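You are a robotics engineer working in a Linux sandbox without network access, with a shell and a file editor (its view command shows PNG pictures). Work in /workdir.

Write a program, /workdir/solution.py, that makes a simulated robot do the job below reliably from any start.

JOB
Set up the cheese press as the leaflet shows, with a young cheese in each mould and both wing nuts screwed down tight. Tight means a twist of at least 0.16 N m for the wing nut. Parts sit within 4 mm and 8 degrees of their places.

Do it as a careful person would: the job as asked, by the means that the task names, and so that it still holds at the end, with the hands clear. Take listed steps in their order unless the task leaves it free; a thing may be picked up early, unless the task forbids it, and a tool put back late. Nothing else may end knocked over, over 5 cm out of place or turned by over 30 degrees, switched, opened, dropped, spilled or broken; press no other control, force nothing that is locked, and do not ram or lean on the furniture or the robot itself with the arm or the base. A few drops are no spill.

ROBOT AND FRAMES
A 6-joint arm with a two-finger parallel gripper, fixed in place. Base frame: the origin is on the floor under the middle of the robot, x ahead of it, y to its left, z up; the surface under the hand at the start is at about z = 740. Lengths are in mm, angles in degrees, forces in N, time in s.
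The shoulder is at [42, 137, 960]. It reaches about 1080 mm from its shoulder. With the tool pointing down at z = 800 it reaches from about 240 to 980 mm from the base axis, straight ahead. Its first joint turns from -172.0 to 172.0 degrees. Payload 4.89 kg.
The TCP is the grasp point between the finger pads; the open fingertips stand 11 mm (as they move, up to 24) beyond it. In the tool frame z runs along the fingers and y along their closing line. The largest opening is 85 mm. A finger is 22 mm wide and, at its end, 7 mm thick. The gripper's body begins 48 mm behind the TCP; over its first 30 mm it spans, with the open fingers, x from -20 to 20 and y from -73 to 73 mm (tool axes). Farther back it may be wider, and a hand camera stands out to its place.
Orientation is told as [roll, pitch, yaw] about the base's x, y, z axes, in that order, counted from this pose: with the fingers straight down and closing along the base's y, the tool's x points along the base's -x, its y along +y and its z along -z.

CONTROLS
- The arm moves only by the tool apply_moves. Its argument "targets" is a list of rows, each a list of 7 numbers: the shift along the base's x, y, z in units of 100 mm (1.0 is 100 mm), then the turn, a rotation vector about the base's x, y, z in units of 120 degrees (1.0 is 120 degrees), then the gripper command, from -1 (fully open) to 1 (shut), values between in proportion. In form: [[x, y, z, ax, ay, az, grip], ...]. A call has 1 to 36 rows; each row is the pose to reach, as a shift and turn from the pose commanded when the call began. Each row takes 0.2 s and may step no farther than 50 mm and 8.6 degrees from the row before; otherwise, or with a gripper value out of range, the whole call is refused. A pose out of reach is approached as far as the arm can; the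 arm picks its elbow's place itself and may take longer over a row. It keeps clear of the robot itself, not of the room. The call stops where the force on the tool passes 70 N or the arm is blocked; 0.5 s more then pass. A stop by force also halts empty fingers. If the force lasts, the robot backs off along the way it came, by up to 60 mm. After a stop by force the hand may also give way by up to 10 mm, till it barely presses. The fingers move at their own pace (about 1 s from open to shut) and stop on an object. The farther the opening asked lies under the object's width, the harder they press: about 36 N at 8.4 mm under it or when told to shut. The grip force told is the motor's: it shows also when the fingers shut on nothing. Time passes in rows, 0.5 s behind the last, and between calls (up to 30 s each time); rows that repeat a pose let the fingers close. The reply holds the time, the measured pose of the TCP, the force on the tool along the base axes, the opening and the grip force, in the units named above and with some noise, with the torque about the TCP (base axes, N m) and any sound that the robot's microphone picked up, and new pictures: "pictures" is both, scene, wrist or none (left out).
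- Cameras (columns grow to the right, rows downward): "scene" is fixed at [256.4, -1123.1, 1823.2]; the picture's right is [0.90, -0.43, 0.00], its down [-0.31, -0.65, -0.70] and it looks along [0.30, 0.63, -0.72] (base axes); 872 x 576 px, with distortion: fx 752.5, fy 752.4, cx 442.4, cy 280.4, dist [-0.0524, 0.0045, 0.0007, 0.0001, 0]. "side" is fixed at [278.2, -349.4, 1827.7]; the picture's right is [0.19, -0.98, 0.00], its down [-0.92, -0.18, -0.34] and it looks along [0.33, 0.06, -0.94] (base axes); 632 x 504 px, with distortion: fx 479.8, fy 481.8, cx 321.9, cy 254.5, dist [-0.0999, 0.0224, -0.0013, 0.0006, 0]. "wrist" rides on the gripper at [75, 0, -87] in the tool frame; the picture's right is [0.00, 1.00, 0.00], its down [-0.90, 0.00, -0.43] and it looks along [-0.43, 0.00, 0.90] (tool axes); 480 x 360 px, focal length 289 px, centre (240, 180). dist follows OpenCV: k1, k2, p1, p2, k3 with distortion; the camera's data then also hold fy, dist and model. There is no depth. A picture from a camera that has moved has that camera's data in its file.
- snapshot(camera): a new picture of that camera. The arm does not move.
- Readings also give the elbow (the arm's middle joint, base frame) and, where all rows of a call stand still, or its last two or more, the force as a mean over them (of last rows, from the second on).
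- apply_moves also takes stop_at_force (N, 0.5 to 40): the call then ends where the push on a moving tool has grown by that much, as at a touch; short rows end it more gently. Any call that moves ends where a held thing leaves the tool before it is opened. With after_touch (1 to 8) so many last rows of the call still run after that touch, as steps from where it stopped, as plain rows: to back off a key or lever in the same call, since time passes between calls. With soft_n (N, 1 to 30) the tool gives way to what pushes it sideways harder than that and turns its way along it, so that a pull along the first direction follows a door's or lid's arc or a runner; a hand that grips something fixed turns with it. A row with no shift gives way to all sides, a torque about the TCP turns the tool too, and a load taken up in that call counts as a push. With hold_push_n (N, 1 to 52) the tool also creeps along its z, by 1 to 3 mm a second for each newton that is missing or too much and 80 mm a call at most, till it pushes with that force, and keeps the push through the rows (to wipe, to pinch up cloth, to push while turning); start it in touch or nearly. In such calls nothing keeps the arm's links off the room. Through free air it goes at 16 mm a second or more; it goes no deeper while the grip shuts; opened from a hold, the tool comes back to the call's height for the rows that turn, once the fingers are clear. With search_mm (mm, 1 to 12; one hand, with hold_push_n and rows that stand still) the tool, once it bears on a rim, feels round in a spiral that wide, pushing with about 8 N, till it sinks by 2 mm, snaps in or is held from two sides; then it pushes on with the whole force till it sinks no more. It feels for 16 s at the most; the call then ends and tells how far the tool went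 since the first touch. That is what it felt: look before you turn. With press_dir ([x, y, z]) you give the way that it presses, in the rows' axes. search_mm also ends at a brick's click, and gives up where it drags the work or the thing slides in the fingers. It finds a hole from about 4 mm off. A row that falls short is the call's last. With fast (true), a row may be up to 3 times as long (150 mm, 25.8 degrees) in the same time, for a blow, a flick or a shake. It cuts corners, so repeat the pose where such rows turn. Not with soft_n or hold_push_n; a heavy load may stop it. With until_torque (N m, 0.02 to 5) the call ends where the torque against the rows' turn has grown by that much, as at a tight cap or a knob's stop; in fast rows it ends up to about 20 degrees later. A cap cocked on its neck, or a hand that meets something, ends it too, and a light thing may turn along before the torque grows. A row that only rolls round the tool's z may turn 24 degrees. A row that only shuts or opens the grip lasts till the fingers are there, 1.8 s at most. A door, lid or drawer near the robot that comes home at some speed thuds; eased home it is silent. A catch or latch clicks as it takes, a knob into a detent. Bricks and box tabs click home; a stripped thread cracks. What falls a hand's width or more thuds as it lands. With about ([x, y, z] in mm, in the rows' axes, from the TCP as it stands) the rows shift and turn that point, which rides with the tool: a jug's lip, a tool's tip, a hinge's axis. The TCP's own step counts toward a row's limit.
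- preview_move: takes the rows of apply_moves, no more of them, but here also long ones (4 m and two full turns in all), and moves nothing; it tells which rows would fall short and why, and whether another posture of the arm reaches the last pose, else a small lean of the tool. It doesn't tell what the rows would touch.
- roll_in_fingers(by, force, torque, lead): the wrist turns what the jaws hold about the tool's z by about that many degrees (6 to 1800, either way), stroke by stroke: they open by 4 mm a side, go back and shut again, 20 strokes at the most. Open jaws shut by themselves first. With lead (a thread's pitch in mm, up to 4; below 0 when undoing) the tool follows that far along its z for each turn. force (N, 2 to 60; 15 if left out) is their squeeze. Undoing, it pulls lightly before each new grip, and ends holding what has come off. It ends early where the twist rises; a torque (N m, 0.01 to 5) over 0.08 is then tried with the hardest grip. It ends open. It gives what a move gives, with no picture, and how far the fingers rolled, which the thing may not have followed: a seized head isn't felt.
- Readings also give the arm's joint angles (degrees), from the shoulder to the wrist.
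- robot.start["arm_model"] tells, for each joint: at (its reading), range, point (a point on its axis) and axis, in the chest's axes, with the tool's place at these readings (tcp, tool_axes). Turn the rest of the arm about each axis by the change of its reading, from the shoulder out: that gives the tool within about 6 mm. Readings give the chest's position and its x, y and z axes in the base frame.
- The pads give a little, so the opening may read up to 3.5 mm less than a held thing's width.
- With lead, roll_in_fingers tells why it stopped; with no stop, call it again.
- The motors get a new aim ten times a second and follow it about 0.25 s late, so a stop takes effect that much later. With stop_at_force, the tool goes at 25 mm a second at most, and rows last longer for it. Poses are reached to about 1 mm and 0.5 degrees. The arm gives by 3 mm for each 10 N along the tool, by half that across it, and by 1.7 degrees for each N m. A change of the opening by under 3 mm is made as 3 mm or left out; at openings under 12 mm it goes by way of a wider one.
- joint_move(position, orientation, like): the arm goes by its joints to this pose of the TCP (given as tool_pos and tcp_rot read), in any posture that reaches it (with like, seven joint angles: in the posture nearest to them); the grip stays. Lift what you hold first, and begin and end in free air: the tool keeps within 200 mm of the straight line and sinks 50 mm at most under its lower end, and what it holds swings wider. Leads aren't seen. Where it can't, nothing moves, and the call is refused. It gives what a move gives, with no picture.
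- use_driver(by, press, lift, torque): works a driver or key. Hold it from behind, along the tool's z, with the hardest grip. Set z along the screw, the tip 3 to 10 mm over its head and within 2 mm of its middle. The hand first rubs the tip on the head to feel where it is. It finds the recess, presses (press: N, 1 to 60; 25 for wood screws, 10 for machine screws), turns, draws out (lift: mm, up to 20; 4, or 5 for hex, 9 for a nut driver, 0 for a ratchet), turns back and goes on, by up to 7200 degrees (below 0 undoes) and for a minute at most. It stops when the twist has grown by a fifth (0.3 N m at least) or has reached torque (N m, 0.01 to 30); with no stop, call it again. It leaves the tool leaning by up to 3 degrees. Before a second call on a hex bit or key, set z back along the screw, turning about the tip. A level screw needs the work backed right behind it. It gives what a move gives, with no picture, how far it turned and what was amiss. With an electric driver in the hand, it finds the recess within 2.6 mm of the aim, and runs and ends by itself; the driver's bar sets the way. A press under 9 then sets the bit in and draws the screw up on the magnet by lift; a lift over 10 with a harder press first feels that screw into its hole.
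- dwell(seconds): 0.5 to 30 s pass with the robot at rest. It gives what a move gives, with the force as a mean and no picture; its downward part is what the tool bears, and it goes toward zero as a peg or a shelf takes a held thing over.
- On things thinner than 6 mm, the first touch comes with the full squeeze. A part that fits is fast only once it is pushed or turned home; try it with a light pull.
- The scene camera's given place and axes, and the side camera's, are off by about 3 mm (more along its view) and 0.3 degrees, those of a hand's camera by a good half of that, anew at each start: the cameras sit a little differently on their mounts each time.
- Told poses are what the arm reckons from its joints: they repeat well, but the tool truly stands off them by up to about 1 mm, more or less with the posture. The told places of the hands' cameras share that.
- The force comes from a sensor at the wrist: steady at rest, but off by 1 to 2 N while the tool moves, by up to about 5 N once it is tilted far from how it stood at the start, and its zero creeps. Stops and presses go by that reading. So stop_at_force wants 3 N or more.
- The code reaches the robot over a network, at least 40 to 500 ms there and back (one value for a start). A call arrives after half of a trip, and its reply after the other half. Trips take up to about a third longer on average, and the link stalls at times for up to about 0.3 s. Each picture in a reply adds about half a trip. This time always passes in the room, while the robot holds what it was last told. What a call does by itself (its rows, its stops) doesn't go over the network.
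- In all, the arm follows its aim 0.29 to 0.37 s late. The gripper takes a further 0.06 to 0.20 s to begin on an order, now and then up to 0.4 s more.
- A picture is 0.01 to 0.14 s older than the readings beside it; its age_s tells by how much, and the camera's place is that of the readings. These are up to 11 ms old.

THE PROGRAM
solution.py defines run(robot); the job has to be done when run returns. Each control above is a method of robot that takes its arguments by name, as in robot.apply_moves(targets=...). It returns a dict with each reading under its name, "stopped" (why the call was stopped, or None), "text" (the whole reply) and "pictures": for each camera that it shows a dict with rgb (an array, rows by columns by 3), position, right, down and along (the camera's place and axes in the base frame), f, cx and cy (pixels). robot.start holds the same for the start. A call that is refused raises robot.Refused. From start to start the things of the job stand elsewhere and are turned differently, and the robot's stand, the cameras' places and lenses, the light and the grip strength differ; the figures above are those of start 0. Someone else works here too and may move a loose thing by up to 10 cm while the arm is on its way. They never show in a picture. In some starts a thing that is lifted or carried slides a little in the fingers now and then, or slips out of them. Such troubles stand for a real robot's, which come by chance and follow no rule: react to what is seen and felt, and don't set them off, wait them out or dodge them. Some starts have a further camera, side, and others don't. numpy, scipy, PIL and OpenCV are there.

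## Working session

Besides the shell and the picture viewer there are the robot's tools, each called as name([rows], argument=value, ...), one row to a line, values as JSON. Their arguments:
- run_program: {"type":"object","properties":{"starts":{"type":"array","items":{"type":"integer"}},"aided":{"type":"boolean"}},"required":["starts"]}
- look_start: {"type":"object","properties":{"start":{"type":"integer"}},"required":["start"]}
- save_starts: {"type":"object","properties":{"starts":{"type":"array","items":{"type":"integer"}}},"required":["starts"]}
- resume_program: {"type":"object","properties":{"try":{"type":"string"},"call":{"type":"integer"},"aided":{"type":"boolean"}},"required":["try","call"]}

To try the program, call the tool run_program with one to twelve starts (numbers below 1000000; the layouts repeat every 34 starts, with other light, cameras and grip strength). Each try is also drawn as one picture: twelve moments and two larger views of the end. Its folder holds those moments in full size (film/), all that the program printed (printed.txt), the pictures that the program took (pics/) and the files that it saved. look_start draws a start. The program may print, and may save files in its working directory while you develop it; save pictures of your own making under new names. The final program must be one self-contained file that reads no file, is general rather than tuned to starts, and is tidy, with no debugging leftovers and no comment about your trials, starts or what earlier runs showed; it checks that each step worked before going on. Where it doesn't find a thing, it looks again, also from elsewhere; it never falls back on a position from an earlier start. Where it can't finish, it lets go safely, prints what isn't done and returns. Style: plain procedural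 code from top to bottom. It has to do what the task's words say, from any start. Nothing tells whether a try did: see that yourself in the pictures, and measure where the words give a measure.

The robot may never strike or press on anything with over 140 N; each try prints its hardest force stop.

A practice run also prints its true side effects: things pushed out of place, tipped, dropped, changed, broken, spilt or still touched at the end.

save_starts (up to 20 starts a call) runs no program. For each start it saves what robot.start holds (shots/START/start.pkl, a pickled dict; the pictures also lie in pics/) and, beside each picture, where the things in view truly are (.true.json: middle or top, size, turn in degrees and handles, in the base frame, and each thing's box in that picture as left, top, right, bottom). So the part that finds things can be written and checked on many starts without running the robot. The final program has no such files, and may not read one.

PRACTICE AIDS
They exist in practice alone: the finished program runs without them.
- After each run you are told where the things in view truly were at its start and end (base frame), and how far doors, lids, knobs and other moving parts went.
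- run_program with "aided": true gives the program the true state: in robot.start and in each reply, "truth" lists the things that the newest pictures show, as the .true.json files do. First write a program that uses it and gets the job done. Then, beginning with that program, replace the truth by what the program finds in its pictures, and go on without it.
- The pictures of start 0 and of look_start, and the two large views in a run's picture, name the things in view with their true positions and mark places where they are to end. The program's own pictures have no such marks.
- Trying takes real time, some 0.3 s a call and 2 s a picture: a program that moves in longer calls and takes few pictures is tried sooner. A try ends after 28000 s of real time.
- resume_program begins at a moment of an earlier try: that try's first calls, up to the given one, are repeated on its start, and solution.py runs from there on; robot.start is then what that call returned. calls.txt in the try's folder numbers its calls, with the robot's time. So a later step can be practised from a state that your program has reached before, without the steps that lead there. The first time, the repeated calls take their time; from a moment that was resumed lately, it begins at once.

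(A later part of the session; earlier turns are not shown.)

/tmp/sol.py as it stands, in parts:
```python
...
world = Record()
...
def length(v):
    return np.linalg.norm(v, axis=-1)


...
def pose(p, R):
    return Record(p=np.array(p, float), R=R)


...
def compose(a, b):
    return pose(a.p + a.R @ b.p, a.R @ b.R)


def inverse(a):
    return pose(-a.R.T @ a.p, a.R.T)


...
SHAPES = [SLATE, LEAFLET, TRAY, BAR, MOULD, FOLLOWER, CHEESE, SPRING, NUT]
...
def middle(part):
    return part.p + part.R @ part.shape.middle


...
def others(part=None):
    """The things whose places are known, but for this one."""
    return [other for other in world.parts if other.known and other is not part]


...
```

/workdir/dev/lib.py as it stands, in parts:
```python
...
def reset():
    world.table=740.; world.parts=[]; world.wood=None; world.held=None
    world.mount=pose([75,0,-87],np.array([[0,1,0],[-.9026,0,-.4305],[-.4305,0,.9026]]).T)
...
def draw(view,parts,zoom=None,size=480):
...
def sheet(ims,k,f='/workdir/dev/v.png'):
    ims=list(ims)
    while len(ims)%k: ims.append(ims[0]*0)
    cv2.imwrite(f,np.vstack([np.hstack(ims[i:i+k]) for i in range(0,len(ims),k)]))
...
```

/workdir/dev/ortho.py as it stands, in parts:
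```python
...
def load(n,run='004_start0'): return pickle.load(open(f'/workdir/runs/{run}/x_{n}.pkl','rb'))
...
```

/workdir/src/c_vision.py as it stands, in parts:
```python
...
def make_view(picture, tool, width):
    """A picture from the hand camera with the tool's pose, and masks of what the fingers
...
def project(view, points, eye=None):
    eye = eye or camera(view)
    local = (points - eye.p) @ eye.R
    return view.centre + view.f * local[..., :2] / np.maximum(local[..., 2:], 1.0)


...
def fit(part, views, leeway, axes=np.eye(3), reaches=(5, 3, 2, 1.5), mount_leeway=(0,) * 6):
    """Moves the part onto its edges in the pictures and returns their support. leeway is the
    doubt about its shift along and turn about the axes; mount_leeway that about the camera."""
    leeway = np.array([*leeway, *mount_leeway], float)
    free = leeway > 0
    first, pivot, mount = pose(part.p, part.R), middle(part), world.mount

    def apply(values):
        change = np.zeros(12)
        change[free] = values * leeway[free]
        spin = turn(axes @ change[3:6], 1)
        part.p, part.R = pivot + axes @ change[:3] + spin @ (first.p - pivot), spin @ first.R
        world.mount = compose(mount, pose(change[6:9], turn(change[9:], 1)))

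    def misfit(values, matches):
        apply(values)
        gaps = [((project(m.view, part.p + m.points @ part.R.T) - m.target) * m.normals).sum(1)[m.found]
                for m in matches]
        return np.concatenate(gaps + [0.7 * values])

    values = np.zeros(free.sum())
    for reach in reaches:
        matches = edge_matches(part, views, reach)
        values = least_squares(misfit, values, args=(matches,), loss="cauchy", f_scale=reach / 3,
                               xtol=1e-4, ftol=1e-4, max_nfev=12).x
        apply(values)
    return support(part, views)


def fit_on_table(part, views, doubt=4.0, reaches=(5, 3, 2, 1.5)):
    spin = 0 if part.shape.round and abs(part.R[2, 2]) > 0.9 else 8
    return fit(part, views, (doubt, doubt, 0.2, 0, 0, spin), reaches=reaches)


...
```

run_program(starts=[0,2,10,14,24,33], aided=true)

```text
start 0: the program ran to its end; ended at 217 s after 108 calls; force stops 0; side effects: none; picture: runs/010_start0/film.png
truly, at the start (base frame, mm): cheese press slate middle [581.0, -173.0, 834.0], turned -97.0 degrees; whey tray middle [635.0, 123.0, 750.0], turned -119.0 degrees; cheese mould middle [388.0, 3.0, 775.0], turned 64.0 degrees; young cheese middle [893.0, 26.0, 760.0], turned -47.0 degrees; beech follower middle [462.0, 140.0, 768.0], turned -154.0 degrees; press spring middle [421.0, -122.0, 756.0], turned 176.0 degrees; cheese mould middle [534.0, -489.0, 775.0], turned -130.0 degrees; young cheese middle [596.0, -595.0, 760.0], turned 113.0 degrees; beech follower middle [432.0, -317.0, 768.0], turned -32.0 degrees; press spring middle [631.0, -418.0, 756.0], turned -22.0 degrees; oak press bar middle [741.0, -268.0, 748.0], turned -105.0 degrees; wing nut middle [755.0, -56.0, 749.0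], turned -19.0 degrees; wing nut middle [530.0, -394.0, 749.0], turned 63.0 degrees
truly, at the end (base frame, mm): cheese press slate middle [581.0, -173.0, 834.0], turned -97.0 degrees; whey tray middle [635.0, 123.0, 750.0], turned -119.0 degrees; cheese mould middle [388.0, 3.0, 775.0], turned 64.0 degrees; young cheese middle [893.0, 26.0, 760.0], turned -47.0 degrees; beech follower middle [462.0, 140.0, 768.0], turned -154.0 degrees; press spring middle [421.0, -122.0, 756.0], turned 176.0 degrees; cheese mould middle [534.0, -489.0, 775.0], turned -130.0 degrees; young cheese middle [596.0, -595.0, 760.0], turned 113.0 degrees; beech follower middle [432.0, -317.0, 768.0], turned -32.0 degrees; press spring middle [631.0, -418.0, 756.0], turned -22.0 degrees; oak press bar middle [741.0, -268.0, 748.0], turned -105.0 degrees; wing nut middle [755.0, -56.0, 749.0], turned -19.0 degrees; wing nut middle [509.0, -371.0, 749.0], turned 48.0 degrees
Trouble: no room to grip the wing nut.
Trouble: the fingers met something at the wing nut.
Trouble: the wing nut is not where it was.
Trouble: the wing nut is not where it was.
Trouble: the wing nut is not where it was.
Trouble: the wing nut is not where it was.
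Gave up: too many mishaps. Not done: bring a wing nut within reach; bring a mould within reach; bring a follower within reach; bring a cheese within reach; bring a spring within reach; bring a wing nut within reach; put the tray on the slate; stand a mould in the tray; stand a mould in the tray; put a cheese in a mould; put a cheese in a mould; set a follower on a cheese; set a follower on a cheese; measure the rods; lay the bar on the followers; slip a spring over a rod; slip a spring over a rod; start a wing nut on a rod; start a wing nut on a rod; screw a wing nut down tight; screw a wing nut down tight.
sim 217.3 cpu 13

start 2: the program ran to its end; ended at 199 s after 110 calls; force stops 0; side effects: none; picture: runs/010_start2/film.png
truly, at the start (base frame, mm): cheese press slate middle [739.0, 261.0, 834.0], turned -88.0 degrees; whey tray middle [498.0, 192.0, 750.0], turned 20.0 degrees; cheese mould middle [626.0, 508.0, 775.0], turned 18.0 degrees; young cheese middle [805.0, 561.0, 760.0], turned 49.0 degrees; beech follower middle [483.0, 377.0, 768.0], turned 126.0 degrees; press spring middle [643.0, 437.0, 756.0], turned 112.0 degrees; cheese mould middle [614.0, -43.0, 775.0], turned -44.0 degrees; young cheese middle [751.0, 66.0, 760.0], turned -14.0 degrees; beech follower middle [584.0, 74.0, 768.0], turned 175.0 degrees; press spring middle [621.0, -137.0, 756.0], turned 101.0 degrees; oak press bar middle [887.0, 336.0, 748.0], turned -80.0 degrees; wing nut middle [770.0, 462.0, 749.0], turned -91.0 degrees; wing nut middle [785.0, -65.0, 749.0], turned 127.0 degrees
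truly, at the end (base frame, mm): cheese press slate middle [739.0, 261.0, 834.0], turned -88.0 degrees; whey tray middle [498.0, 192.0, 750.0], turned 20.0 degrees; cheese mould middle [626.0, 508.0, 775.0], turned 18.0 degrees; young cheese middle [805.0, 561.0, 760.0], turned 49.0 degrees; beech follower middle [483.0, 377.0, 768.0], turned 126.0 degrees; press spring middle [643.0, 437.0, 756.0], turned 112.0 degrees; cheese mould middle [614.0, -43.0, 775.0], turned -44.0 degrees; young cheese middle [751.0, 66.0, 760.0], turned -14.0 degrees; beech follower middle [584.0, 74.0, 768.0], turned 175.0 degrees; press spring middle [621.0, -137.0, 756.0], turned 101.0 degrees; oak press bar middle [887.0, 336.0, 748.0], turned -80.0 degrees; wing nut middle [585.0, 363.0, 749.0], turned -75.0 degrees; wing nut middle [785.0, -65.0, 749.0], turned 127.0 degrees
Trouble: the wing nut is not where it was.
Trouble: the wing nut is not where it was.
Trouble: the fingers met something at the wing nut.
Trouble: the wing nut is not where it was.
Trouble: the wing nut is not where it was.
Trouble: the wing nut is not where it was.
Gave up: too many mishaps. Not done: bring a wing nut within reach; bring a mould within reach; bring a follower within reach; bring a cheese within reach; bring a spring within reach; bring a wing nut within reach; put the tray on the slate; stand a mould in the tray; stand a mould in the tray; put a cheese in a mould; put a cheese in a mould; set a follower on a cheese; set a follower on a cheese; measure the rods; lay the bar on the followers; slip a spring over a rod; slip a spring over a rod; start a wing nut on a rod; start a wing nut on a rod; screw a wing nut down tight; screw a wing nut down tight.
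sim 198.6 cpu 15

start 10: the program ran to its end; ended at 639 s after 323 calls; force stops 0; side effects: none; picture: runs/010_start10/film.png
truly, at the start (base frame, mm): cheese press slate middle [672.0, 305.0, 834.0], turned -85.0 degrees; whey tray middle [432.0, 353.0, 750.0], turned 26.0 degrees; cheese mould middle [838.0, 487.0, 775.0], turned -76.0 degrees; young cheese middle [531.0, 660.0, 760.0], turned 53.0 degrees; beech follower middle [656.0, 604.0, 768.0], turned -152.0 degrees; press spring middle [524.0, 539.0, 756.0], turned -5.0 degrees; cheese mould middle [485.0, -24.0, 775.0], turned 24.0 degrees; young cheese middle [711.0, 23.0, 760.0], turned -15.0 degrees; beech follower middle [914.0, 298.0, 768.0], turned 76.0 degrees; press spring middle [466.0, 98.0, 756.0], turned 178.0 degrees; oak press bar middle [803.0, 288.0, 748.0], turned -94.0 degrees; wing nut middle [527.0, 490.0, 749.0], turned 0.0 degrees; wing nut middle [471.0, 189.0, 749.0], turned -2.0 degrees
truly, at the end (base frame, mm): cheese press slate middle [672.0, 305.0, 834.0], turned -85.0 degrees; whey tray middle [671.0, 305.0, 776.0], turned 95.0 degrees; cheese mould middle [674.0, 260.0, 805.0], turned -97.0 degrees; young cheese middle [667.0, 352.0, 794.0], turned 16.0 degrees; beech follower middle [675.0, 261.0, 842.0], turned 178.0 degrees; press spring middle [524.0, 539.0, 756.0], turned -5.0 degrees; cheese mould middle [667.0, 351.0, 805.0], turned 53.0 degrees; young cheese middle [675.0, 259.0, 794.0], turned 3.0 degrees; beech follower middle [667.0, 351.0, 842.0], turned 87.0 degrees; press spring middle [682.0, 190.0, 902.0], turned -171.0 degrees; oak press bar middle [672.0, 306.0, 878.0], turned -85.0 degrees; wing nut middle [550.0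, 278.0, 751.0], turned -115.0 degrees; wing nut middle [495.0, 205.0, 751.0], turned 55.0 degrees
Trouble: something is in the way of the wing nut.
Trouble: the wing nut is not where it was.
Trouble: the mould has shifted.
Trouble: the spring has shifted.
Trouble: the spring does not sit in its place.
Trouble: the spring is not where it was.
Trouble: the spring has shifted.
Trouble: the spring is not where it was.
Trouble: the spring has shifted.
Gave up: too many mishaps. Not done: slip a spring over a rod; slip a spring over a rod; start a wing nut on a rod; start a wing nut on a rod; screw a wing nut down tight; screw a wing nut down tight.
sim 638.6 cpu 27

start 14: the program ran to its end; ended at 221 s after 107 calls; force stops 0; side effects: none; picture: runs/010_start14/film.png
truly, at the start (base frame, mm): cheese press slate middle [684.0, -6.0, 834.0], turned -86.0 degrees; whey tray middle [471.0, -71.0, 750.0], turned 4.0 degrees; cheese mould middle [516.0, 233.0, 775.0], turned 56.0 degrees; young cheese middle [686.0, 362.0, 760.0], turned 71.0 degrees; beech follower middle [539.0, 113.0, 768.0], turned 88.0 degrees; press spring middle [910.0, 136.0, 756.0], turned 160.0 degrees; cheese mould middle [552.0, -217.0, 775.0], turned -30.0 degrees; young cheese middle [666.0, -467.0, 760.0], turned -93.0 degrees; beech follower middle [608.0, -339.0, 768.0], turned 63.0 degrees; press spring middle [480.0, -344.0, 756.0], turned -173.0 degrees; oak press bar middle [799.0, -48.0, 748.0], turned -92.0 degrees; wing nut middle [435.0, 51.0, 749.0], turned 100.0 degrees; wing nut middle [918.0, -28.0, 749.0], turned 175.0 degrees
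truly, at the end (base frame, mm): cheese press slate middle [684.0, -6.0, 834.0], turned -86.0 degrees; whey tray middle [471.0, -71.0, 750.0], turned 4.0 degrees; cheese mould middle [516.0, 233.0, 775.0], turned 56.0 degrees; young cheese middle [686.0, 362.0, 760.0], turned 71.0 degrees; beech follower middle [539.0, 113.0, 768.0], turned 88.0 degrees; press spring middle [910.0, 136.0, 756.0], turned 160.0 degrees; cheese mould middle [552.0, -217.0, 775.0], turned -30.0 degrees; young cheese middle [666.0, -467.0, 760.0], turned -93.0 degrees; beech follower middle [608.0, -339.0, 768.0], turned 63.0 degrees; press spring middle [480.0, -344.0, 756.0], turned -173.0 degrees; oak press bar middle [799.0, -48.0, 748.0], turned -92.0 degrees; wing nut middle [658.0, 248.0, 749.0], turned 116.0 degrees; wing nut middle [918.0, -28.0, 749.0], turned 175.0 degrees
Trouble: the wing nut is not where it was.
Trouble: the wing nut is not where it was.
Trouble: the wing nut is not where it was.
Trouble: the wing nut is not where it was.
Trouble: the wing nut is not where it was.
Trouble: the wing nut is not where it was.
Gave up: too many mishaps. Not done: bring a wing nut within reach; bring a mould within reach; bring a follower within reach; bring a cheese within reach; bring a spring within reach; bring a wing nut within reach; put the tray on the slate; stand a mould in the tray; stand a mould in the tray; put a cheese in a mould; put a cheese in a mould; set a follower on a cheese; set a follower on a cheese; measure the rods; lay the bar on the followers; slip a spring over a rod; slip a spring over a rod; start a wing nut on a rod; start a wing nut on a rod; screw a wing nut down tight; screw a wing nut down tight.
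sim 220.6 cpu 12

start 24: the program ran to its end; ended at 274 s after 126 calls; force stops 0; side effects: none; picture: runs/010_start24/film.png
truly, at the start (base frame, mm): cheese press slate middle [685.0, 274.0, 834.0], turned 88.0 degrees; whey tray middle [421.0, -152.0, 750.0], turned -10.0 degrees; cheese mould middle [563.0, 351.0, 775.0], turned -105.0 degrees; young cheese middle [523.0, 177.0, 760.0], turned -175.0 degrees; beech follower middle [639.0, 500.0, 768.0], turned -85.0 degrees; press spring middle [721.0, 512.0, 756.0], turned 107.0 degrees; cheese mould middle [584.0, -206.0, 775.0], turned 130.0 degrees; young cheese middle [418.0, 97.0, 760.0], turned 86.0 degrees; beech follower middle [473.0, 18.0, 768.0], turned -147.0 degrees; press spring middle [773.0, -92.0, 756.0], turned -175.0 degrees; oak press bar middle [879.0, 397.0, 748.0], turned 64.0 degrees; wing nut middle [574.0, 597.0, 749.0], turned 36.0 degrees; wing nut middle [667.0, 33.0, 749.0], turned -135.0 degrees
truly, at the end (base frame, mm): cheese press slate middle [685.0, 274.0, 834.0], turned 88.0 degrees; whey tray middle [421.0, -152.0, 750.0], turned -10.0 degrees; cheese mould middle [563.0, 351.0, 775.0], turned -105.0 degrees; young cheese middle [523.0, 177.0, 760.0], turned -175.0 degrees; beech follower middle [639.0, 500.0, 768.0], turned -85.0 degrees; press spring middle [721.0, 512.0, 756.0], turned 107.0 degrees; cheese mould middle [584.0, -206.0, 775.0], turned 130.0 degrees; young cheese middle [418.0, 97.0, 760.0], turned 86.0 degrees; beech follower middle [473.0, 18.0, 768.0], turned -147.0 degrees; press spring middle [773.0, -92.0, 756.0], turned -175.0 degrees; oak press bar middle [879.0, 397.0, 748.0], turned 64.0 degrees; wing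 nut middle [661.0, -112.0, 748.0], turned 2.0 degrees; wing nut middle [661.0, 21.0, 751.0], turned -173.0 degrees
Trouble: the wing nut is not where it was.
Trouble: the wing nut is not where it was.
Trouble: the wing nut is not where it was.
Trouble: the wing nut is not where it was.
Trouble: the wing nut is not where it was.
Trouble: the wing nut is not where it was.
Gave up: too many mishaps. Not done: bring a wing nut within reach; put the tray on the slate; stand a mould in the tray; stand a mould in the tray; put a cheese in a mould; put a cheese in a mould; set a follower on a cheese; set a follower on a cheese; measure the rods; lay the bar on the followers; slip a spring over a rod; slip a spring over a rod; start a wing nut on a rod; start a wing nut on a rod; screw a wing nut down tight; screw a wing nut down tight.
sim 273.2 cpu 16

start 33: the program ran to its end; ended at 665 s after 326 calls; force stops 0; side effects: none; picture: runs/010_start33/film.png
truly, at the start (base frame, mm): cheese press slate middle [723.0, 250.0, 834.0], turned -90.0 degrees; whey tray middle [518.0, 369.0, 750.0], turned -175.0 degrees; cheese mould middle [714.0, 634.0, 775.0], turned 72.0 degrees; young cheese middle [527.0, 497.0, 760.0], turned 172.0 degrees; beech follower middle [671.0, 472.0, 768.0], turned -149.0 degrees; press spring middle [748.0, 457.0, 756.0], turned 2.0 degrees; cheese mould middle [517.0, -69.0, 775.0], turned 8.0 degrees; young cheese middle [615.0, 61.0, 760.0], turned -69.0 degrees; beech follower middle [531.0, 229.0, 768.0], turned -63.0 degrees; press spring middle [608.0, 256.0, 756.0], turned 127.0 degrees; oak press bar middle [830.0, 271.0, 748.0], turned -86.0 degrees; wing nut middle [853.0, 461.0, 749.0], turned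 -141.0 degrees; wing nut middle [683.0, -54.0, 749.0], turned 31.0 degrees
truly, at the end (base frame, mm): cheese press slate middle [723.0, 250.0, 834.0], turned -90.0 degrees; whey tray middle [723.0, 250.0, 776.0], turned -90.0 degrees; cheese mould middle [723.0, 294.0, 805.0], turned 51.0 degrees; young cheese middle [723.0, 294.0, 794.0], turned 154.0 degrees; beech follower middle [722.0, 205.0, 842.0], turned -168.0 degrees; press spring middle [748.0, 457.0, 756.0], turned 2.0 degrees; cheese mould middle [722.0, 204.0, 805.0], turned 68.0 degrees; beech follower middle [723.0, 294.0, 842.0], turned -62.0 degrees; press spring middle [402.0, 119.0, 749.0], turned -71.0 degrees; oak press bar middle [723.0, 251.0, 878.0], turned -90.0 degrees; wing nut middle [547.0, 123.0, 751.0], turned 144.0 degrees; wing nut middle [648.0, -26.0, 751.0], turned -89.0 degrees
Trouble: the fingers met something at the wing nut.
Trouble: the spring does not sit in its place.
Trouble: the spring is not where it was.
Trouble: the spring does not sit in its place.
Trouble: the spring is not where it was.
Trouble: the spring does not sit in its place.
Trouble: the spring does not sit in its place.
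Gave up: too many mishaps. Not done: slip a spring over a rod; slip a spring over a rod; start a wing nut on a rod; start a wing nut on a rod; screw a wing nut down tight; screw a wing nut down tight.
sim 664.1 cpu 23
```

```bash
cd /workdir/runs && grep -v '^    [0-9]' 010_start10/log.txt | cut -c1-190 | head -150; ls 010_start10/pics | head -5
```

```text
find_everything cpu 0
  detect slate [([670.5, 306.9, 735.6], 95, 0)]
search_table cpu 1
  detect leaflet [([950.6, 7.4, 741.8], 3, 0)]
  detect tray [([429.6, 354.4, 738.6], 27, 0)]
  detect bar [([801.4, 289.5, 737.8], 86, 0)]
  detect mould [([835.8, 488.2, 740.0], 0, 0), ([482.7, -21.4, 742.4], 0, 0)]
  detect follower [([654.4, 604.5, 737.5], 0, 0), ([910.9, 299.5, 737.7], 0, 0)]
  detect cheese [([709.1, 24.3, 736.9], 0, 0), ([529.2, 660.5, 735.9], 0, 0)]
  detect spring [([463.7, 100.3, 740.0], 0, 0), ([522.4, 539.6, 737.7], 0, 0)]
  detect wing nut [([469.1, 202.2, 749.7], -4, 90), ([524.5, 502.0, 748.3], 0, 90)]
feel_height cpu 10
  fit slate v1 [4.0, 4.0, 0.2, 0, 0, 8] s=0.82 moved [0.4, -0.5, 1.4] [0.0, 0.0, -0.1] at [671.0, 306.4, 737.0] err [-1.0, 1.4, -3.0] tilt 0.0/0 dyaw 0.0
  lower short 15.8
  fit slate v6 [4.0, 4.0, 0.2, 0, 0, 8] s=0.63 moved [-0.6, -1.0, -6.6] [0.0, 0.0, 0.5] at [670.3, 305.4, 737.2] err [-1.7, 0.4, -2.8] tilt 0.0/0 dyaw 0.5
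  fit slate v6 [2, 2, 0, 0.15, 0.15, 1] s=0.86 moved [0.5, -0.6, 0.0] [-0.0, 0.1, -0.5] at [670.7, 304.7, 737.2] err [-1.2, -0.2, -2.8] tilt 0.1/0 dyaw -0.0
  gauge_rods mount [75.04, -1.09, -86.91] [-20.0, -19.88, 88.4] table 743.8 wall 1082
take mould tilt-10 c4 cpu 14
  fit mould v1 [4.0, 4.0, 0.2, 0, 0, 0] s=0.70 moved [2.2, -0.6, -1.0] [0.0, 0.0, 0.0] at [838.0, 487.6, 742.7] err [0.0, 0.6, 2.7] tilt 0.0/0
  lower short -0.2
  fit mould v1 [1.5, 1.5, 0.2, 0, 0, 0] s=0.63 moved [-0.1, 0.1, -2.2] [0.0, 0.0, 0.0] at [837.9, 487.7, 740.6] err [-0.1, 0.7, 0.6] tilt 0.0/0
  fit mould v1 [1, 0.5, 0.1, 0.2, 0.3, 1] s=0.66 moved [-0.0, 0.0, 0.1] [0.1, 0.2, -0.3] at [837.7, 487.9, 740.7] err [-0.2, 0.8, 0.7] tilt 0.2/0
put_down  cpu 14
  check_grasp support 0.74/0.66 grasp [-10.2, -0.3, 65.4] err [-0.4, 0.3, 0.8] tilt 0.2/0
  lower short 0.0
  fit mould v1 [4.0, 4.0, 0.2, 0, 0, 0] s=0.72 moved [-0.2, -0.4, -1.4] [0.0, 0.0, 0.0] at [570.5, 79.3, 742.3] err [-0.5, 0.3, 2.3] tilt 0.0/0
take wing nut tilt30 c12 cpu 15
  fit wing nut v1 [4.0, 4.0, 0.2, 0, 0, 8] s=0.78 moved [1.7, 1.6, -7.5] [0.0, 0.0, 1.1] at [470.6, 203.8, 746.0] err [-0.9, 3.5, -3.0] tilt 90.0/90 dyaw -0.6
  lower short -0.0
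  fit wing nut v1 [1.5, 1.5, 0.2, 0, 0, 8] s=0.68 moved [-0.0, -0.8, 1.4] [-0.0, 0.0, -0.8] at [470.7, 203.0, 747.4] err [-1.0, 2.6, -1.6] tilt 90.0/90 dyaw -1.4
  fit wing nut v1 [1, 0.5, 0.1, 0.2, 0.3, 1] s=0.73 moved [-0.2, 0.3, 0.2] [1.6, -0.0, -0.2] at [470.9, 203.2, 747.9] err [-0.8, 2.9, -1.4] tilt 91.6/90 dyaw -1.6
put_down  cpu 15
  check_grasp support 0.77/0.73 grasp [-10.6, -0.1, 25.5] err [1.6, -1.8, -2.1] tilt 0.1/2 dyaw -0.5
  lower short -0.3
  fit wing nut v1 [4.0, 4.0, 0.2, 0, 0, 8] s=0.89 moved [0.1, -0.8, -7.0] [-0.0, 0.0, -1.0] at [495.7, 204.0, 736.8] err [0.7, -1.0, -2.9] tilt 0.0/0 dyaw 0.3
take wing nut tilt30 c12 cpu 15
  fit wing nut v1 [4.0, 4.0, 0.2, 0, 0, 8] s=0.76 moved [1.0, 1.3, -5.4] [0.0, -0.0, -0.7] at [525.6, 503.2, 746.7] err [-1.5, 1.9, -2.3] tilt 90.0/90 dyaw -0.6
  lower short 0.2
  fit wing nut v1 [1.5, 1.5, 0.2, 0, 0, 8] s=0.72 moved [0.4, 0.4, 0.6] [0.0, 0.0, -0.3] at [526.0, 503.7, 747.3] err [-1.2, 2.3, -1.7] tilt 90.0/90 dyaw -0.9
  fit wing nut v1 [1, 0.5, 0.1, 0.2, 0.3, 1] s=0.76 moved [-0.0, 0.1, 0.0] [0.1, 0.2, -0.3] at [525.6, 503.7, 747.3] err [-0.7, 2.4, -1.7] tilt 90.1/90 dyaw -1.2
put_down  cpu 15
  check_grasp support 0.81/0.76 grasp [-10.6, -0.1, 27.2] err [1.6, -0.7, -3.1] tilt 0.2/1 dyaw 0.0
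  lower short 7.9
!! put_down something is in the way of the wing nut
recover cpu 15
  fit bar v3 [4.0, 4.0, 0.2, 0, 0, 8] s=0.93 moved [3.1, -1.8, -6.3] [0.0, 0.0, -0.1] at [804.4, 287.6, 735.3] err [1.4, -0.4, -4.7] tilt 0.0/0 dyaw 0.2
  fit follower v3 [4.0, 4.0, 0.2, 0, 0, 0] s=0.86 moved [1.5, -0.8, -5.2] [0.0, 0.0, 0.0] at [656.0, 603.7, 736.1] err [-0.0, -0.3, -3.9] tilt 0.0/0
  fit wing nut v3 [4.0, 4.0, 0.2, 0, 0, 8] s=0.85 moved [-2.3, -0.2, -0.0] [0.0, -0.0, 1.1] at [493.5, 203.7, 736.8] err [-1.5, -1.3, -2.9] tilt 0.0/0 dyaw 1.3
  fit cheese v3 [4.0, 4.0, 0.2, 0, 0, 0] s=0.81 moved [1.1, -1.0, -4.4] [0.0, 0.0, 0.0] at [530.3, 659.5, 735.2] err [-0.7, -0.5, -4.8] tilt 0.0/0
put_down  cpu 16
  check_grasp support 0.77/0.76 grasp [-10.6, -0.1, 27.2] err [-0.3, -0.6, -3.6] tilt 60.0/60 dyaw -1.1
  lower short -0.1
  fit wing nut v1 [4.0, 4.0, 0.2, 0, 0, 8] s=0.43 moved [1.0, 0.0, -0.0] [0.0, -0.0, 12.0] at [555.9, 276.5, 752.2] err [-3.4, 1.8, 6.8] tilt 60.0/0 dyaw 5.9
!! put_down the wing nut is not where it was
!! recover the wing nut is not where it was
recover cpu 16
  fit wing nut v3 [4.0, 4.0, 0.2, 0, 0, 8] s=0.41 moved [0.0, -0.6, -2.5] [-0.0, -0.0, -5.2] at [553.6, 273.3, 749.7] err [-4.3, 1.1, 4.3] tilt 60.0/0 dyaw -11.3
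  detect wing nut [([549.1, 277.9, 736.1], 66, 0)]
put_in tray slate  cpu 17
take tray tilt0 c0 cpu 17
  fit tray v1 [4.0, 4.0, 0.2, 0, 0, 8] s=0.82 moved [0.1, -1.6, -4.4] [0.0, 0.0, -0.3] at [429.7, 352.8, 737.9] err [-1.3, -0.2, -2.4] tilt 0.0/0 dyaw 0.2
  lower short -0.2
  fit tray v1 [1.5, 1.5, 0.2, 0, 0, 8] s=0.71 moved [0.2, 0.5, -0.1] [0.0, 0.0, 0.4] at [429.8, 353.3, 737.8] err [-1.2, 0.3, -2.5] tilt 0.0/0 dyaw 0.7
  fit tray v1 [1, 0.5, 0.1, 0.2, 0.3, 1] s=0.73 moved [0.2, -0.5, -0.2] [0.2, 0.1, -0.2] at [430.3, 352.2, 737.6] err [-0.7, 0.2, -2.7] tilt 0.2/0 dyaw 0.4
insert tray slate   cpu 17
  fit tray v1 [3, 0.2, 3, 0.3, 5, 1] s=0.59 moved [0.1, -0.7, -0.6] [3.3, -0.6, 0.1] at [671.1, 305.1, 793.7] err [-1.0, -0.5, -2.6] tilt 3.3/1 dyaw -0.3
  fit tray v1 [3, 0.2, 3, 0.3, 5, 1] s=0.52 moved [0.1, -1.3, 3.6] [2.9, -4.1, -1.8] at [671.7, 304.4, 793.9] err [-1.0, -1.0, -2.4] tilt 5.0/1 dyaw -2.0
  fit tray v1 [3, 0.2, 3, 0.3, 5, 1] s=0.59 moved [0.1, -0.8, 7.2] [3.6, -0.2, -0.0] at [671.0, 305.0, 793.5] err [-1.0, -0.5, -2.8] tilt 3.5/1 dyaw -0.3
  check_grasp support 0.59/0.59 grasp [-0.1, 43.6, 31.5] err [-1.0, -0.5, -2.6] tilt 3.3/1 dyaw -0.3
  check_base slate support 0.82
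  lower short 0.9
check_seated tray slate  cpu 18
  fit tray v2 [1.5, 1.5, 1.5, 1, 1, 2] s=0.77 moved [-1.2, -0.0, -0.0] [0.1, -0.1, 0.2] at [669.9, 304.9, 764.1] err [-1.1, -0.2, -2.2] tilt 0.7/0 dyaw 0.2
  fit tray v2 [1.5, 1.5, 0, 0, 0, 1] s=0.75 moved [-0.1, 0.2, 0.0] [-0.0, -0.0, -0.1] at [669.8, 305.1, 763.2] err [-1.2, 0.1, -3.1] tilt 0.0/0 dyaw 0.1
put_in mould tray  cpu 18
take mould tilt0 c0 cpu 18
  fit mould v1 [4.0, 4.0, 0.2, 0, 0, 0] s=0.72 moved [-1.5, -0.3, -0.6] [0.0, 0.0, 0.0] at [568.9, 79.0, 741.7] err [-2.1, -0.0, 1.7] tilt 0.0/0
  lower short 0.1
  fit mould v1 [1.5, 1.5, 0.2, 0, 0, 0] s=0.88 moved [0.9, -0.0, -3.6] [0.0, 0.0, 0.0] at [569.8, 78.9, 738.2] err [-1.2, -0.1, -1.8] tilt 0.0/0
!! take the mould has shifted
!! put_in the mould has shifted
recover cpu 18
  fit cheese v3 [4.0, 4.0, 0.2, 0, 0, 0] s=0.83 moved [0.9, -1.8, -5.7] [0.0, 0.0, 0.0] at [710.0, 22.5, 735.0] err [-1.0, -0.5, -5.0] tilt 0.0/0
  fit spring v3 [4.0, 4.0, 0.2, 0, 0, 0] s=0.83 moved [0.9, -1.4, -6.3] [0.0, 0.0, 0.0] at [464.6, 98.9, 737.5] err [-1.4, 0.9, -2.5] tilt 0.0/0
  fit wing nut v3 [4.0, 4.0, 0.2, 0, 0, 8] s=0.82 moved [-0.1, 2.5, -0.7] [-0.0, 0.0, -0.8] at [493.4, 206.2, 736.0] err [-1.6, 1.2, -3.6] tilt 0.0/0 dyaw 0.5
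put_in mould tray  cpu 19
take mould tilt0 c0 cpu 19
  fit mould v1 [4.0, 4.0, 0.2, 0, 0, 0] s=0.89 moved [0.0, 0.1, 0.0] [0.0, 0.0, 0.0] at [569.8, 79.0, 738.2] err [-1.2, 0.0, -1.8] tilt 0.0/0
  lower short 0.4
  fit mould v1 [1.5, 1.5, 0.2, 0, 0, 0] s=0.88 moved [-0.2, -0.1, -0.0] [0.0, 0.0, 0.0] at [569.6, 78.9, 738.2] err [-1.4, -0.1, -1.8] tilt 0.0/0
  fit mould v1 [1, 0.5, 0.1, 0.2, 0.3, 1] s=0.84 moved [-0.0, 0.0, 0.0] [0.0, 0.0, 0.4] at [569.6, 79.0, 738.2] err [-1.4, -0.1, -1.8] tilt 0.0/0
insert mould tray   cpu 19
  check_grasp support 0.79/0.84 grasp [0.1, 0.1, 64.8] err [-0.4, 0.3, -2.1] tilt 0.3/0
  fit tray v1 [0.4, 0.4, 0, 0, 0, 0.2] s=0.65 moved [0.5, 0.6, 0.0] [-0.0, -0.0, -0.2] at [670.3, 305.7, 763.2] err [-0.7, 0.7, -3.1] tilt 0.0/0 dyaw -0.0
  check_base slate support 0.81
  lower short 1.1
check_seated mould tray  cpu 19
  fit mould v1 [1.5, 1.5, 1.5, 1, 1, 0] s=0.86 moved [-0.5, 0.2, 0.4] [0.4, 0.7, 0.0] at [673.2, 261.1, 768.7] err [-1.5, 0.7, -1.3] tilt 0.8/0
  fit mould v1 [1.5, 1.5, 0, 0, 0, 0] s=0.88 moved [1.1, -1.1, 0.0] [0.0, 0.0, 0.0] at [674.3, 259.9, 767.2] err [-0.7, -0.1, -2.8] tilt 0.0/0
put_in mould tray  cpu 19
take mould tilt0 c0 cpu 19
  fit mould v1 [4.0, 4.0, 0.2, 0, 0, 0] s=0.89 moved [1.4, -1.9, -8.1] [0.0, 0.0, 0.0] at [484.0, -23.3, 738.1] err [-1.0, 0.7, -1.9] tilt 0.0/0
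  lower short 0.0
  fit mould v1 [1.5, 1.5, 0.2, 0, 0, 0] s=0.86 moved [-0.1, 0.1, -0.2] [0.0, 0.0, 0.0] at [484.0, -23.2, 738.0] err [-1.0, 0.8, -2.0] tilt 0.0/0
  fit mould v1 [1, 0.5, 0.1, 0.2, 0.3, 1] s=0.86 moved [0.0, -0.0, -0.0] [0.1, 0.1, -0.2] at [483.9, -23.2, 738.0] err [-1.1, 0.7, -2.0] tilt 0.1/0
insert mould tray   cpu 20
  check_grasp support 0.81/0.86 grasp [0.1, -0.1, 64.5] err [-0.4, -0.5, -1.6] tilt 0.1/0
  fit tray v1 [0.4, 0.4, 0, 0, 0, 0.2] s=0.68 moved [-0.0, -0.3, 0.0] [0.0, 0.0, 0.1] at [670.3, 305.3, 763.2] err [-0.7, 0.3, -3.1] tilt 0.0/0 dyaw 0.0
  check_base slate support 0.77
  lower short 0.8
check_seated mould tray  cpu 20
  fit mould v1 [1.5, 1.5, 1.5, 1, 1, 0] s=0.87 moved [-0.4, 0.1, 0.4] [0.4, 0.4, 0.0] at [665.6, 350.5, 768.4] err [-1.1, 0.3, -1.6] tilt 0.6/0
  fit mould v1 [1.5, 1.5, 0, 0, 0, 0] s=0.87 moved [0.9, -0.7, 0.0] [0.0, 0.0, 0.0] at [666.5, 349.8, 767.2] err [-0.5, -0.2, -2.8] tilt 0.0/0
put_in cheese mould  cpu 20
take cheese tilt0 c0 cpu 20
  fit cheese v1 [4.0, 4.0, 0.2, 0, 0, 0] s=0.81 moved [0.2, 0.1, -0.1] [0.0, 0.0, 0.0] at [710.1, 22.6, 734.9] err [-0.9, -0.4, -5.1] tilt 0.0/0
  lower short -0.1
  fit cheese v1 [1.5, 1.5, 0.2, 0, 0, 0] s=0.61 moved [-0.0, 0.4, 1.1] [0.0, 0.0, 0.0] at [710.1, 23.0, 736.0] err [-0.9, -0.0, -4.0] tilt 0.0/0
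  fit cheese v1 [1, 0.5, 0.1, 0.2, 0.3, 1] s=0.69 moved [0.6, -1.5, -1.5] [-2.1, -0.8, 0.0] at [710.9, 20.7, 734.5] err [-0.4, -1.6, -5.5] tilt 2.3/0
insert cheese mould   cpu 20
  fit cheese v1 [3, 0.2, 3, 0.3, 5, 1] s=0.64 moved [-2.0, 2.2, 2.7] [-6.3, -5.6, 0.0] at [674.7, 260.3, 865.2] err [-1.3, 1.5, -3.0] tilt 8.4/2
  fit cheese v1 [3, 0.2, 3, 0.3, 5, 1] s=0.64 moved [-2.0, 2.2, 6.7] [-6.3, -5.6, 0.0] at [674.7, 260.3, 865.2] err [-1.3, 1.5, -3.0] tilt 8.4/2
  fit cheese v1 [3, 0.2, 3, 0.3, 5, 1] s=0.64 moved [-2.0, 2.1, 10.6] [-6.2, -5.5, 0.0] at [674.7, 260.3, 865.1] err [-1.3, 1.4, -3.1] tilt 8.2/2
  check_grasp support 0.64/0.64 grasp [-2.0, -0.0, 42.7] err [-1.3, 1.5, -3.0] tilt 8.4/2
  fit mould v1 [0.4, 0.4, 0, 0, 0, 0] s=0.66 moved [-0.5, 0.6, 0.0] [0.0, 0.0, 0.0] at [673.8, 260.5, 767.2] err [-1.2, 0.5, -2.8] tilt 0.0/0
  check_base slate support 0.90
  lower short 2.0
check_seated cheese mould  cpu 21
  cheese_shows True
put_in cheese mould  cpu 21
take cheese tilt0 c0 cpu 21
  fit cheese v1 [4.0, 4.0, 0.2, 0, 0, 0] s=0.76 moved [0.6, -0.3, -0.0] [0.0, 0.0, 0.0] at [530.9, 659.3, 735.2] err [-0.1, -0.7, -4.8] tilt 0.0/0
  lower short 0.1
  fit cheese v1 [1.5, 1.5, 0.2, 0, 0, 0] s=0.67 moved [-0.4, -0.0, 0.6] [0.0, 0.0, 0.0] at [530.6, 659.2, 735.9] err [-0.4, -0.8, -4.1] tilt 0.0/0
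  fit cheese v1 [1, 0.5, 0.1, 0.2, 0.3, 1] s=0.60 moved [0.2, 0.0, -0.0] [-0.1, -0.6, -0.1] at [531.0, 659.5, 735.9] err [-0.3, -0.4, -4.1] tilt 0.6/0
insert cheese mould   cpu 21
  fit cheese v1 [3, 0.2, 3, 0.3, 5, 1] s=0.58 moved [1.2, -1.3, -1.6] [-0.8, -1.0, 0.0] at [667.7, 348.7, 860.1] err [0.4, -1.0, -5.9] tilt 1.4/0
  fit cheese v1 [3, 0.2, 3, 0.3, 5, 1] s=0.61 moved [-0.9, 0.7, 4.8] [-6.4, -6.3, -0.0] at [667.6, 348.8, 862.9] err [-1.6, 1.1, -3.4] tilt 9.1/0
  fit cheese v1 [3, 0.2, 3, 0.3, 5, 1] s=0.61 moved [-0.8, 0.7, 8.7] [-6.2, -6.2, 0.0] at [667.6, 348.8, 862.7] err [-1.6, 1.0, -3.5] tilt 8.9/0
  check_grasp support 0.61/0.61 grasp [-1.8, -0.0, 43.6] err [-1.6, 1.1, -3.4] tilt 9.1/0
  fit mould v1 [0.4, 0.4, 0, 0, 0, 0] s=0.79 moved [0.0, 0.4, 0.0] [0.0, 0.0, 0.0] at [666.5, 350.2, 767.2] err [-0.5, 0.2, -2.8] tilt 0.0/0
  check_base slate support 0.79
  lower short 1.3
check_seated cheese mould  cpu 22
  cheese_shows True
put_in follower mould  cpu 22
take follower tilt0 c0 cpu 22
  fit follower v1 [4.0, 4.0, 0.2, 0, 0, 0] s=0.87 moved [-0.5, -0.4, 1.6] [0.0, 0.0, 0.0] at [655.5, 603.3, 737.7] err [-0.5, -0.7, -2.3] tilt 0.0/0
  lower short -0.0
  fit follower v1 [1.5, 1.5, 0.2, 0, 0, 0] s=0.74 moved [0.2, 0.1, -0.1] [0.0, 0.0, 0.0] at [655.7, 603.4, 737.6] err [-0.3, -0.6, -2.4] tilt 0.0/0
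000_scene.json
000_scene.png
000_side.json
000_side.png
000_wrist.json
```

```bash
cd /workdir && python3 - <<'E'
def sub(f,a,b,n=1):
    s=open(f).read(); assert a in s,(f,a); open(f,'w').write(s.replace(a,b,n))
f='src/c_vision.py'
sub(f,'''    def misfit(values, matches):
        apply(values)
        gaps = [((project(m.view, part.p + m.points @ part.R.T) - m.target) * m.normals).sum(1)[m.found]
                for m in matches]
        return np.concatenate(gaps + [0.7 * values])
''','''    def misfit(values, matches, scale):
        apply(values)
        gaps = [((project(m.view, part.p + m.points @ part.R.T) - m.target) * m.normals).sum(1)[m.found]
                for m in matches]
        return np.concatenate([np.sign(g) * scale * np.sqrt(np.log1p((g / scale) ** 2)) for g in gaps] + [1.5 * values])
''')
sub(f,'''        values = least_squares(misfit, values, args=(matches,), loss="cauchy", f_scale=reach / 3,
                               xtol=1e-4, ftol=1e-4, max_nfev=12).x''','''        values = least_squares(misfit, values, args=(matches, reach / 3), xtol=1e-4, ftol=1e-4, max_nfev=12).x''')
sub(f,'(doubt, doubt, 0.2, 0, 0, spin)','(doubt, doubt, 0, 0, 0, spin)')
E
ls runs/010_start10/pics | tail -4; cat >> dev/lib.py <<'E'
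BYNAME={s.name:s for s in SHAPES}
_L={}
def looks(run):
    if run not in _L: _L[run]=pickle.load(open(f'/workdir/runs/{run}/looks.pkl','rb'))
    return _L[run]
def state(run,k):
    L=looks(run)[k]; world.table=L['table']; world.mount=pose(*L['mount']); world.shoulder=np.array([60,0,960.])
    world.parts=[Record(shape=BYNAME[n],p=p.copy(),R=R,known=kn,placed=pl) for n,p,R,kn,pl in L['parts']]; world.slate=world.parts[0]
    world.held=next((p for p,h in zip(world.parts,L['held']) if h),None); world.tool=pose(*L['tool']); world.width=L['width']
    if world.held: world.grasp=compose(inverse(world.tool),world.held)
    return L
def rview(run,k):
    L=looks(run)[k]; F=sorted(glob.glob(f'/workdir/runs/{run}/pics/*_wrist.png'))[1:]
    return make_view(dict(rgb=cv2.imread(F[k])[:,:,::-1],f=L['f'],cx=240,cy=180),pose(*L['tool']),L['width'])
def label(im,t): cv2.putText(im,str(t),(4,16),0,.55,(0,255,255),2); return im
E
grep -n -B1 -A3 'spring' runs/010_start10/log.txt | grep -v '^[0-9]*-    [0-9]* t' | sed -n '8,70p' | cut -c1-200
```

```text
363_wrist.json
363_wrist.png
367_wrist.json
367_wrist.png
210-  fit wing nut v3 [4.0, 4.0, 0.2, 0, 0, 8] s=0.82 moved [-0.1, 2.5, -0.7] [-0.0, 0.0, -0.8] at [493.4, 206.2, 736.0] err [-1.6, 1.2, -3.6] tilt 0.0/0 dyaw 0.5
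211-put_in mould tray  cpu 19
212-take mould tilt0 c0 cpu 19
--
430-  fit bar v1 [1.5, 1.5, 1.5, 1, 1, 2] s=0.87 moved [0.2, 0.2, -0.2] [-0.4, -0.2, 0.0] at [671.0, 304.9, 867.2] err [-1.0, -0.1, -2.8] tilt 0.3/0 dyaw 0.0
431:put_in spring slate  cpu 24
432:take spring tilt0 c0 cpu 25
434-    246 LOOK 89
435:  fit spring v1 [4.0, 4.0, 0.2, 0, 0, 0] s=0.75 moved [0.5, -0.2, -0.0] [0.0, 0.0, 0.0] at [465.2, 98.7, 737.5] err [-0.8, 0.7, -2.5] tilt 0.0/0
438-  lower short 0.3
439-    249 LOOK 90
440:  fit spring v1 [1.5, 1.5, 0.2, 0, 0, 0] s=0.74 moved [-0.7, -1.8, -2.4] [0.0, 0.0, 0.0] at [464.5, 96.9, 735.1] err [-1.5, -1.1, -4.9] tilt 0.0/0
441:!! take the spring has shifted
442:!! put_in the spring has shifted
443-recover cpu 25
--
451-    257 LOOK 93
452:put_in spring slate  cpu 25
453:take spring tilt0 c0 cpu 25
455-    259 LOOK 94
456:  fit spring v1 [4.0, 4.0, 0.2, 0, 0, 0] s=0.71 moved [0.7, 3.0, 0.0] [0.0, 0.0, 0.0] at [465.2, 99.8, 735.1] err [-0.8, 1.8, -4.9] tilt 0.0/0
459-  lower short -0.2
460-    262 LOOK 95
461:  fit spring v1 [1.5, 1.5, 0.2, 0, 0, 0] s=0.66 moved [0.1, 0.2, 0.8] [0.0, 0.0, 0.0] at [465.3, 100.1, 735.9] err [-0.7, 2.1, -4.1] tilt 0.0/0
463-    264 LOOK 96
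464:  fit spring v1 [1, 0.5, 0.1, 0.2, 0.3, 1] s=0.67 moved [0.1, -0.0, 0.0] [0.0, 0.0, -0.0] at [465.2, 100.1, 735.9] err [-0.8, 1.1, -4.1] tilt 0.0/0
466:insert spring slate   cpu 25
468-    267 LOOK 97
469-  check_grasp support 0.67/0.67 grasp [0.0, -0.1, 37.6] err [-0.8, 1.1, -4.0] tilt 0.3/0
--
477:check_seated spring slate  cpu 25
478-    273 LOOK 98
479:  fit spring v1 [1.5, 1.5, 1.5, 1, 1, 0] s=0.72 moved [-0.4, 4.0, 6.4] [16.8, -0.9, 0.0] at [681.2, 198.1, 884.0] err [-1.1, 3.5, -2.7] tilt 16.6/0
480:!! check_seated the spring does not sit in its place
481:!! put_in the spring does not sit in its place
482-recover cpu 25
--
490-    281 LOOK 101
491:put_in spring slate  cpu 26
492:take spring tilt0 c0 cpu 26
494-    283 LOOK 102
495:  fit spring v1 [4.0, 4.0, 0.2, 0, 0, 0] s=0.39 moved [-0.2, 0.3, 0.0] [0.0, 0.0, 0.0] at [681.0, 198.4, 884.0] err [-1.3, 3.9, -2.7] tilt 16.6/0
496:!! take the spring is not where it was
497:!! put_in the spring is not where it was
498-recover cpu 26
--
506-    291 LOOK 105
507:put_in spring slate  cpu 26
508:take spring tilt0 c0 cpu 26
510-    293 LOOK 106
511:  fit spring v1 [4.0, 4.0, 0.2, 0, 0, 0] s=0.73 moved [0.3, 0.7, -0.0] [0.0, 0.0, 0.0] at [681.5, 198.8, 884.0] err [-0.8, 4.2, -2.7] tilt 16.6/0
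514-  lower short 0.3
515-    296 LOOK 107
516:  fit spring v1 [1.5, 1.5, 0.2, 0, 0, 0] s=0.66 moved [0.2, 2.9, -2.5] [0.0, 0.0, 0.0] at [681.7, 201.7, 881.4] err [-0.6, 7.1, -5.2] tilt 16.6/0
517:!! take the spring has shifted
518:!! put_in the spring has shifted
519-recover cpu 26
--
527-    304 LOOK 110
528:  fit spring v3 [4.0, 4.0, 0.2, 0, 0, 0] s=0.58 moved [-0.0, -2.6, 1.0] [0.0, 0.0, 0.0] at [681.6, 199.1, 882.4] err [-0.6, 4.5, -4.3] tilt 16.6/0
529:put_in spring slate  cpu 26
530:take spring tilt0 c0 cpu 27
532-    306 LOOK 111
```

```bash
cd /workdir/dev && grep -A0 -B1 'check_grasp\|fit .* v1 \[3,' ../runs/010_start10/log.txt | grep LOOK | tr '\n' ' '; cat > t10.py <<'E'
from lib import *
run=sys.argv[1]; ims=[]
for k in map(int,sys.argv[2:]):
    reset(); state(run,k); v=rview(run,k); P=[world.held] if world.held else [min(others(),key=lambda p:length(middle(p)-world.tool.p))]
    ims.append(label(draw(v,P,zoom=P[0],size=400),k))
sheet(ims,4)
E
ls ../runs/010_start10/pics/*wrist.png | wc -l; python3 -c "
from lib import *
L=looks('010_start10'); print(len(L)); print([(k,[p[0] for p,h in zip(l['parts'],l['held']) if h][0]) for k,l in enumerate(L) if any(l['held'])])"
```

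```text
    40 LOOK 17     56 LOOK 22     71 LOOK 27     82 LOOK 31     105 LOOK 39     135 LOOK 50     150 LOOK 55     165 LOOK 60     180 LOOK 65     195 LOOK 70     210 LOOK 75     239 LOOK 87     267 LOOK 97 119
118
[(16, 'mould'), (17, 'mould'), (21, 'wing nut'), (22, 'wing nut'), (26, 'wing nut'), (27, 'wing nut'), (28, 'wing nut'), (29, 'wing nut'), (30, 'wing nut'), (31, 'wing nut'), (38, 'tray'), (39, 'tray'), (49, 'mould'), (50, 'mould'), (54, 'mould'), (55, 'mould'), (59, 'cheese'), (60, 'cheese'), (64, 'cheese'), (65, 'cheese'), (69, 'follower'), (70, 'follower'), (74, 'follower'), (75, 'follower'), (86, 'bar'), (87, 'bar'), (96, 'spring'), (97, 'spring')]
```

```bash
cd /workdir/dev && python3 t10.py 010_start10 38 39 59 60 64 65 96 97 98 49 69 86
```

```text
(no output)
```

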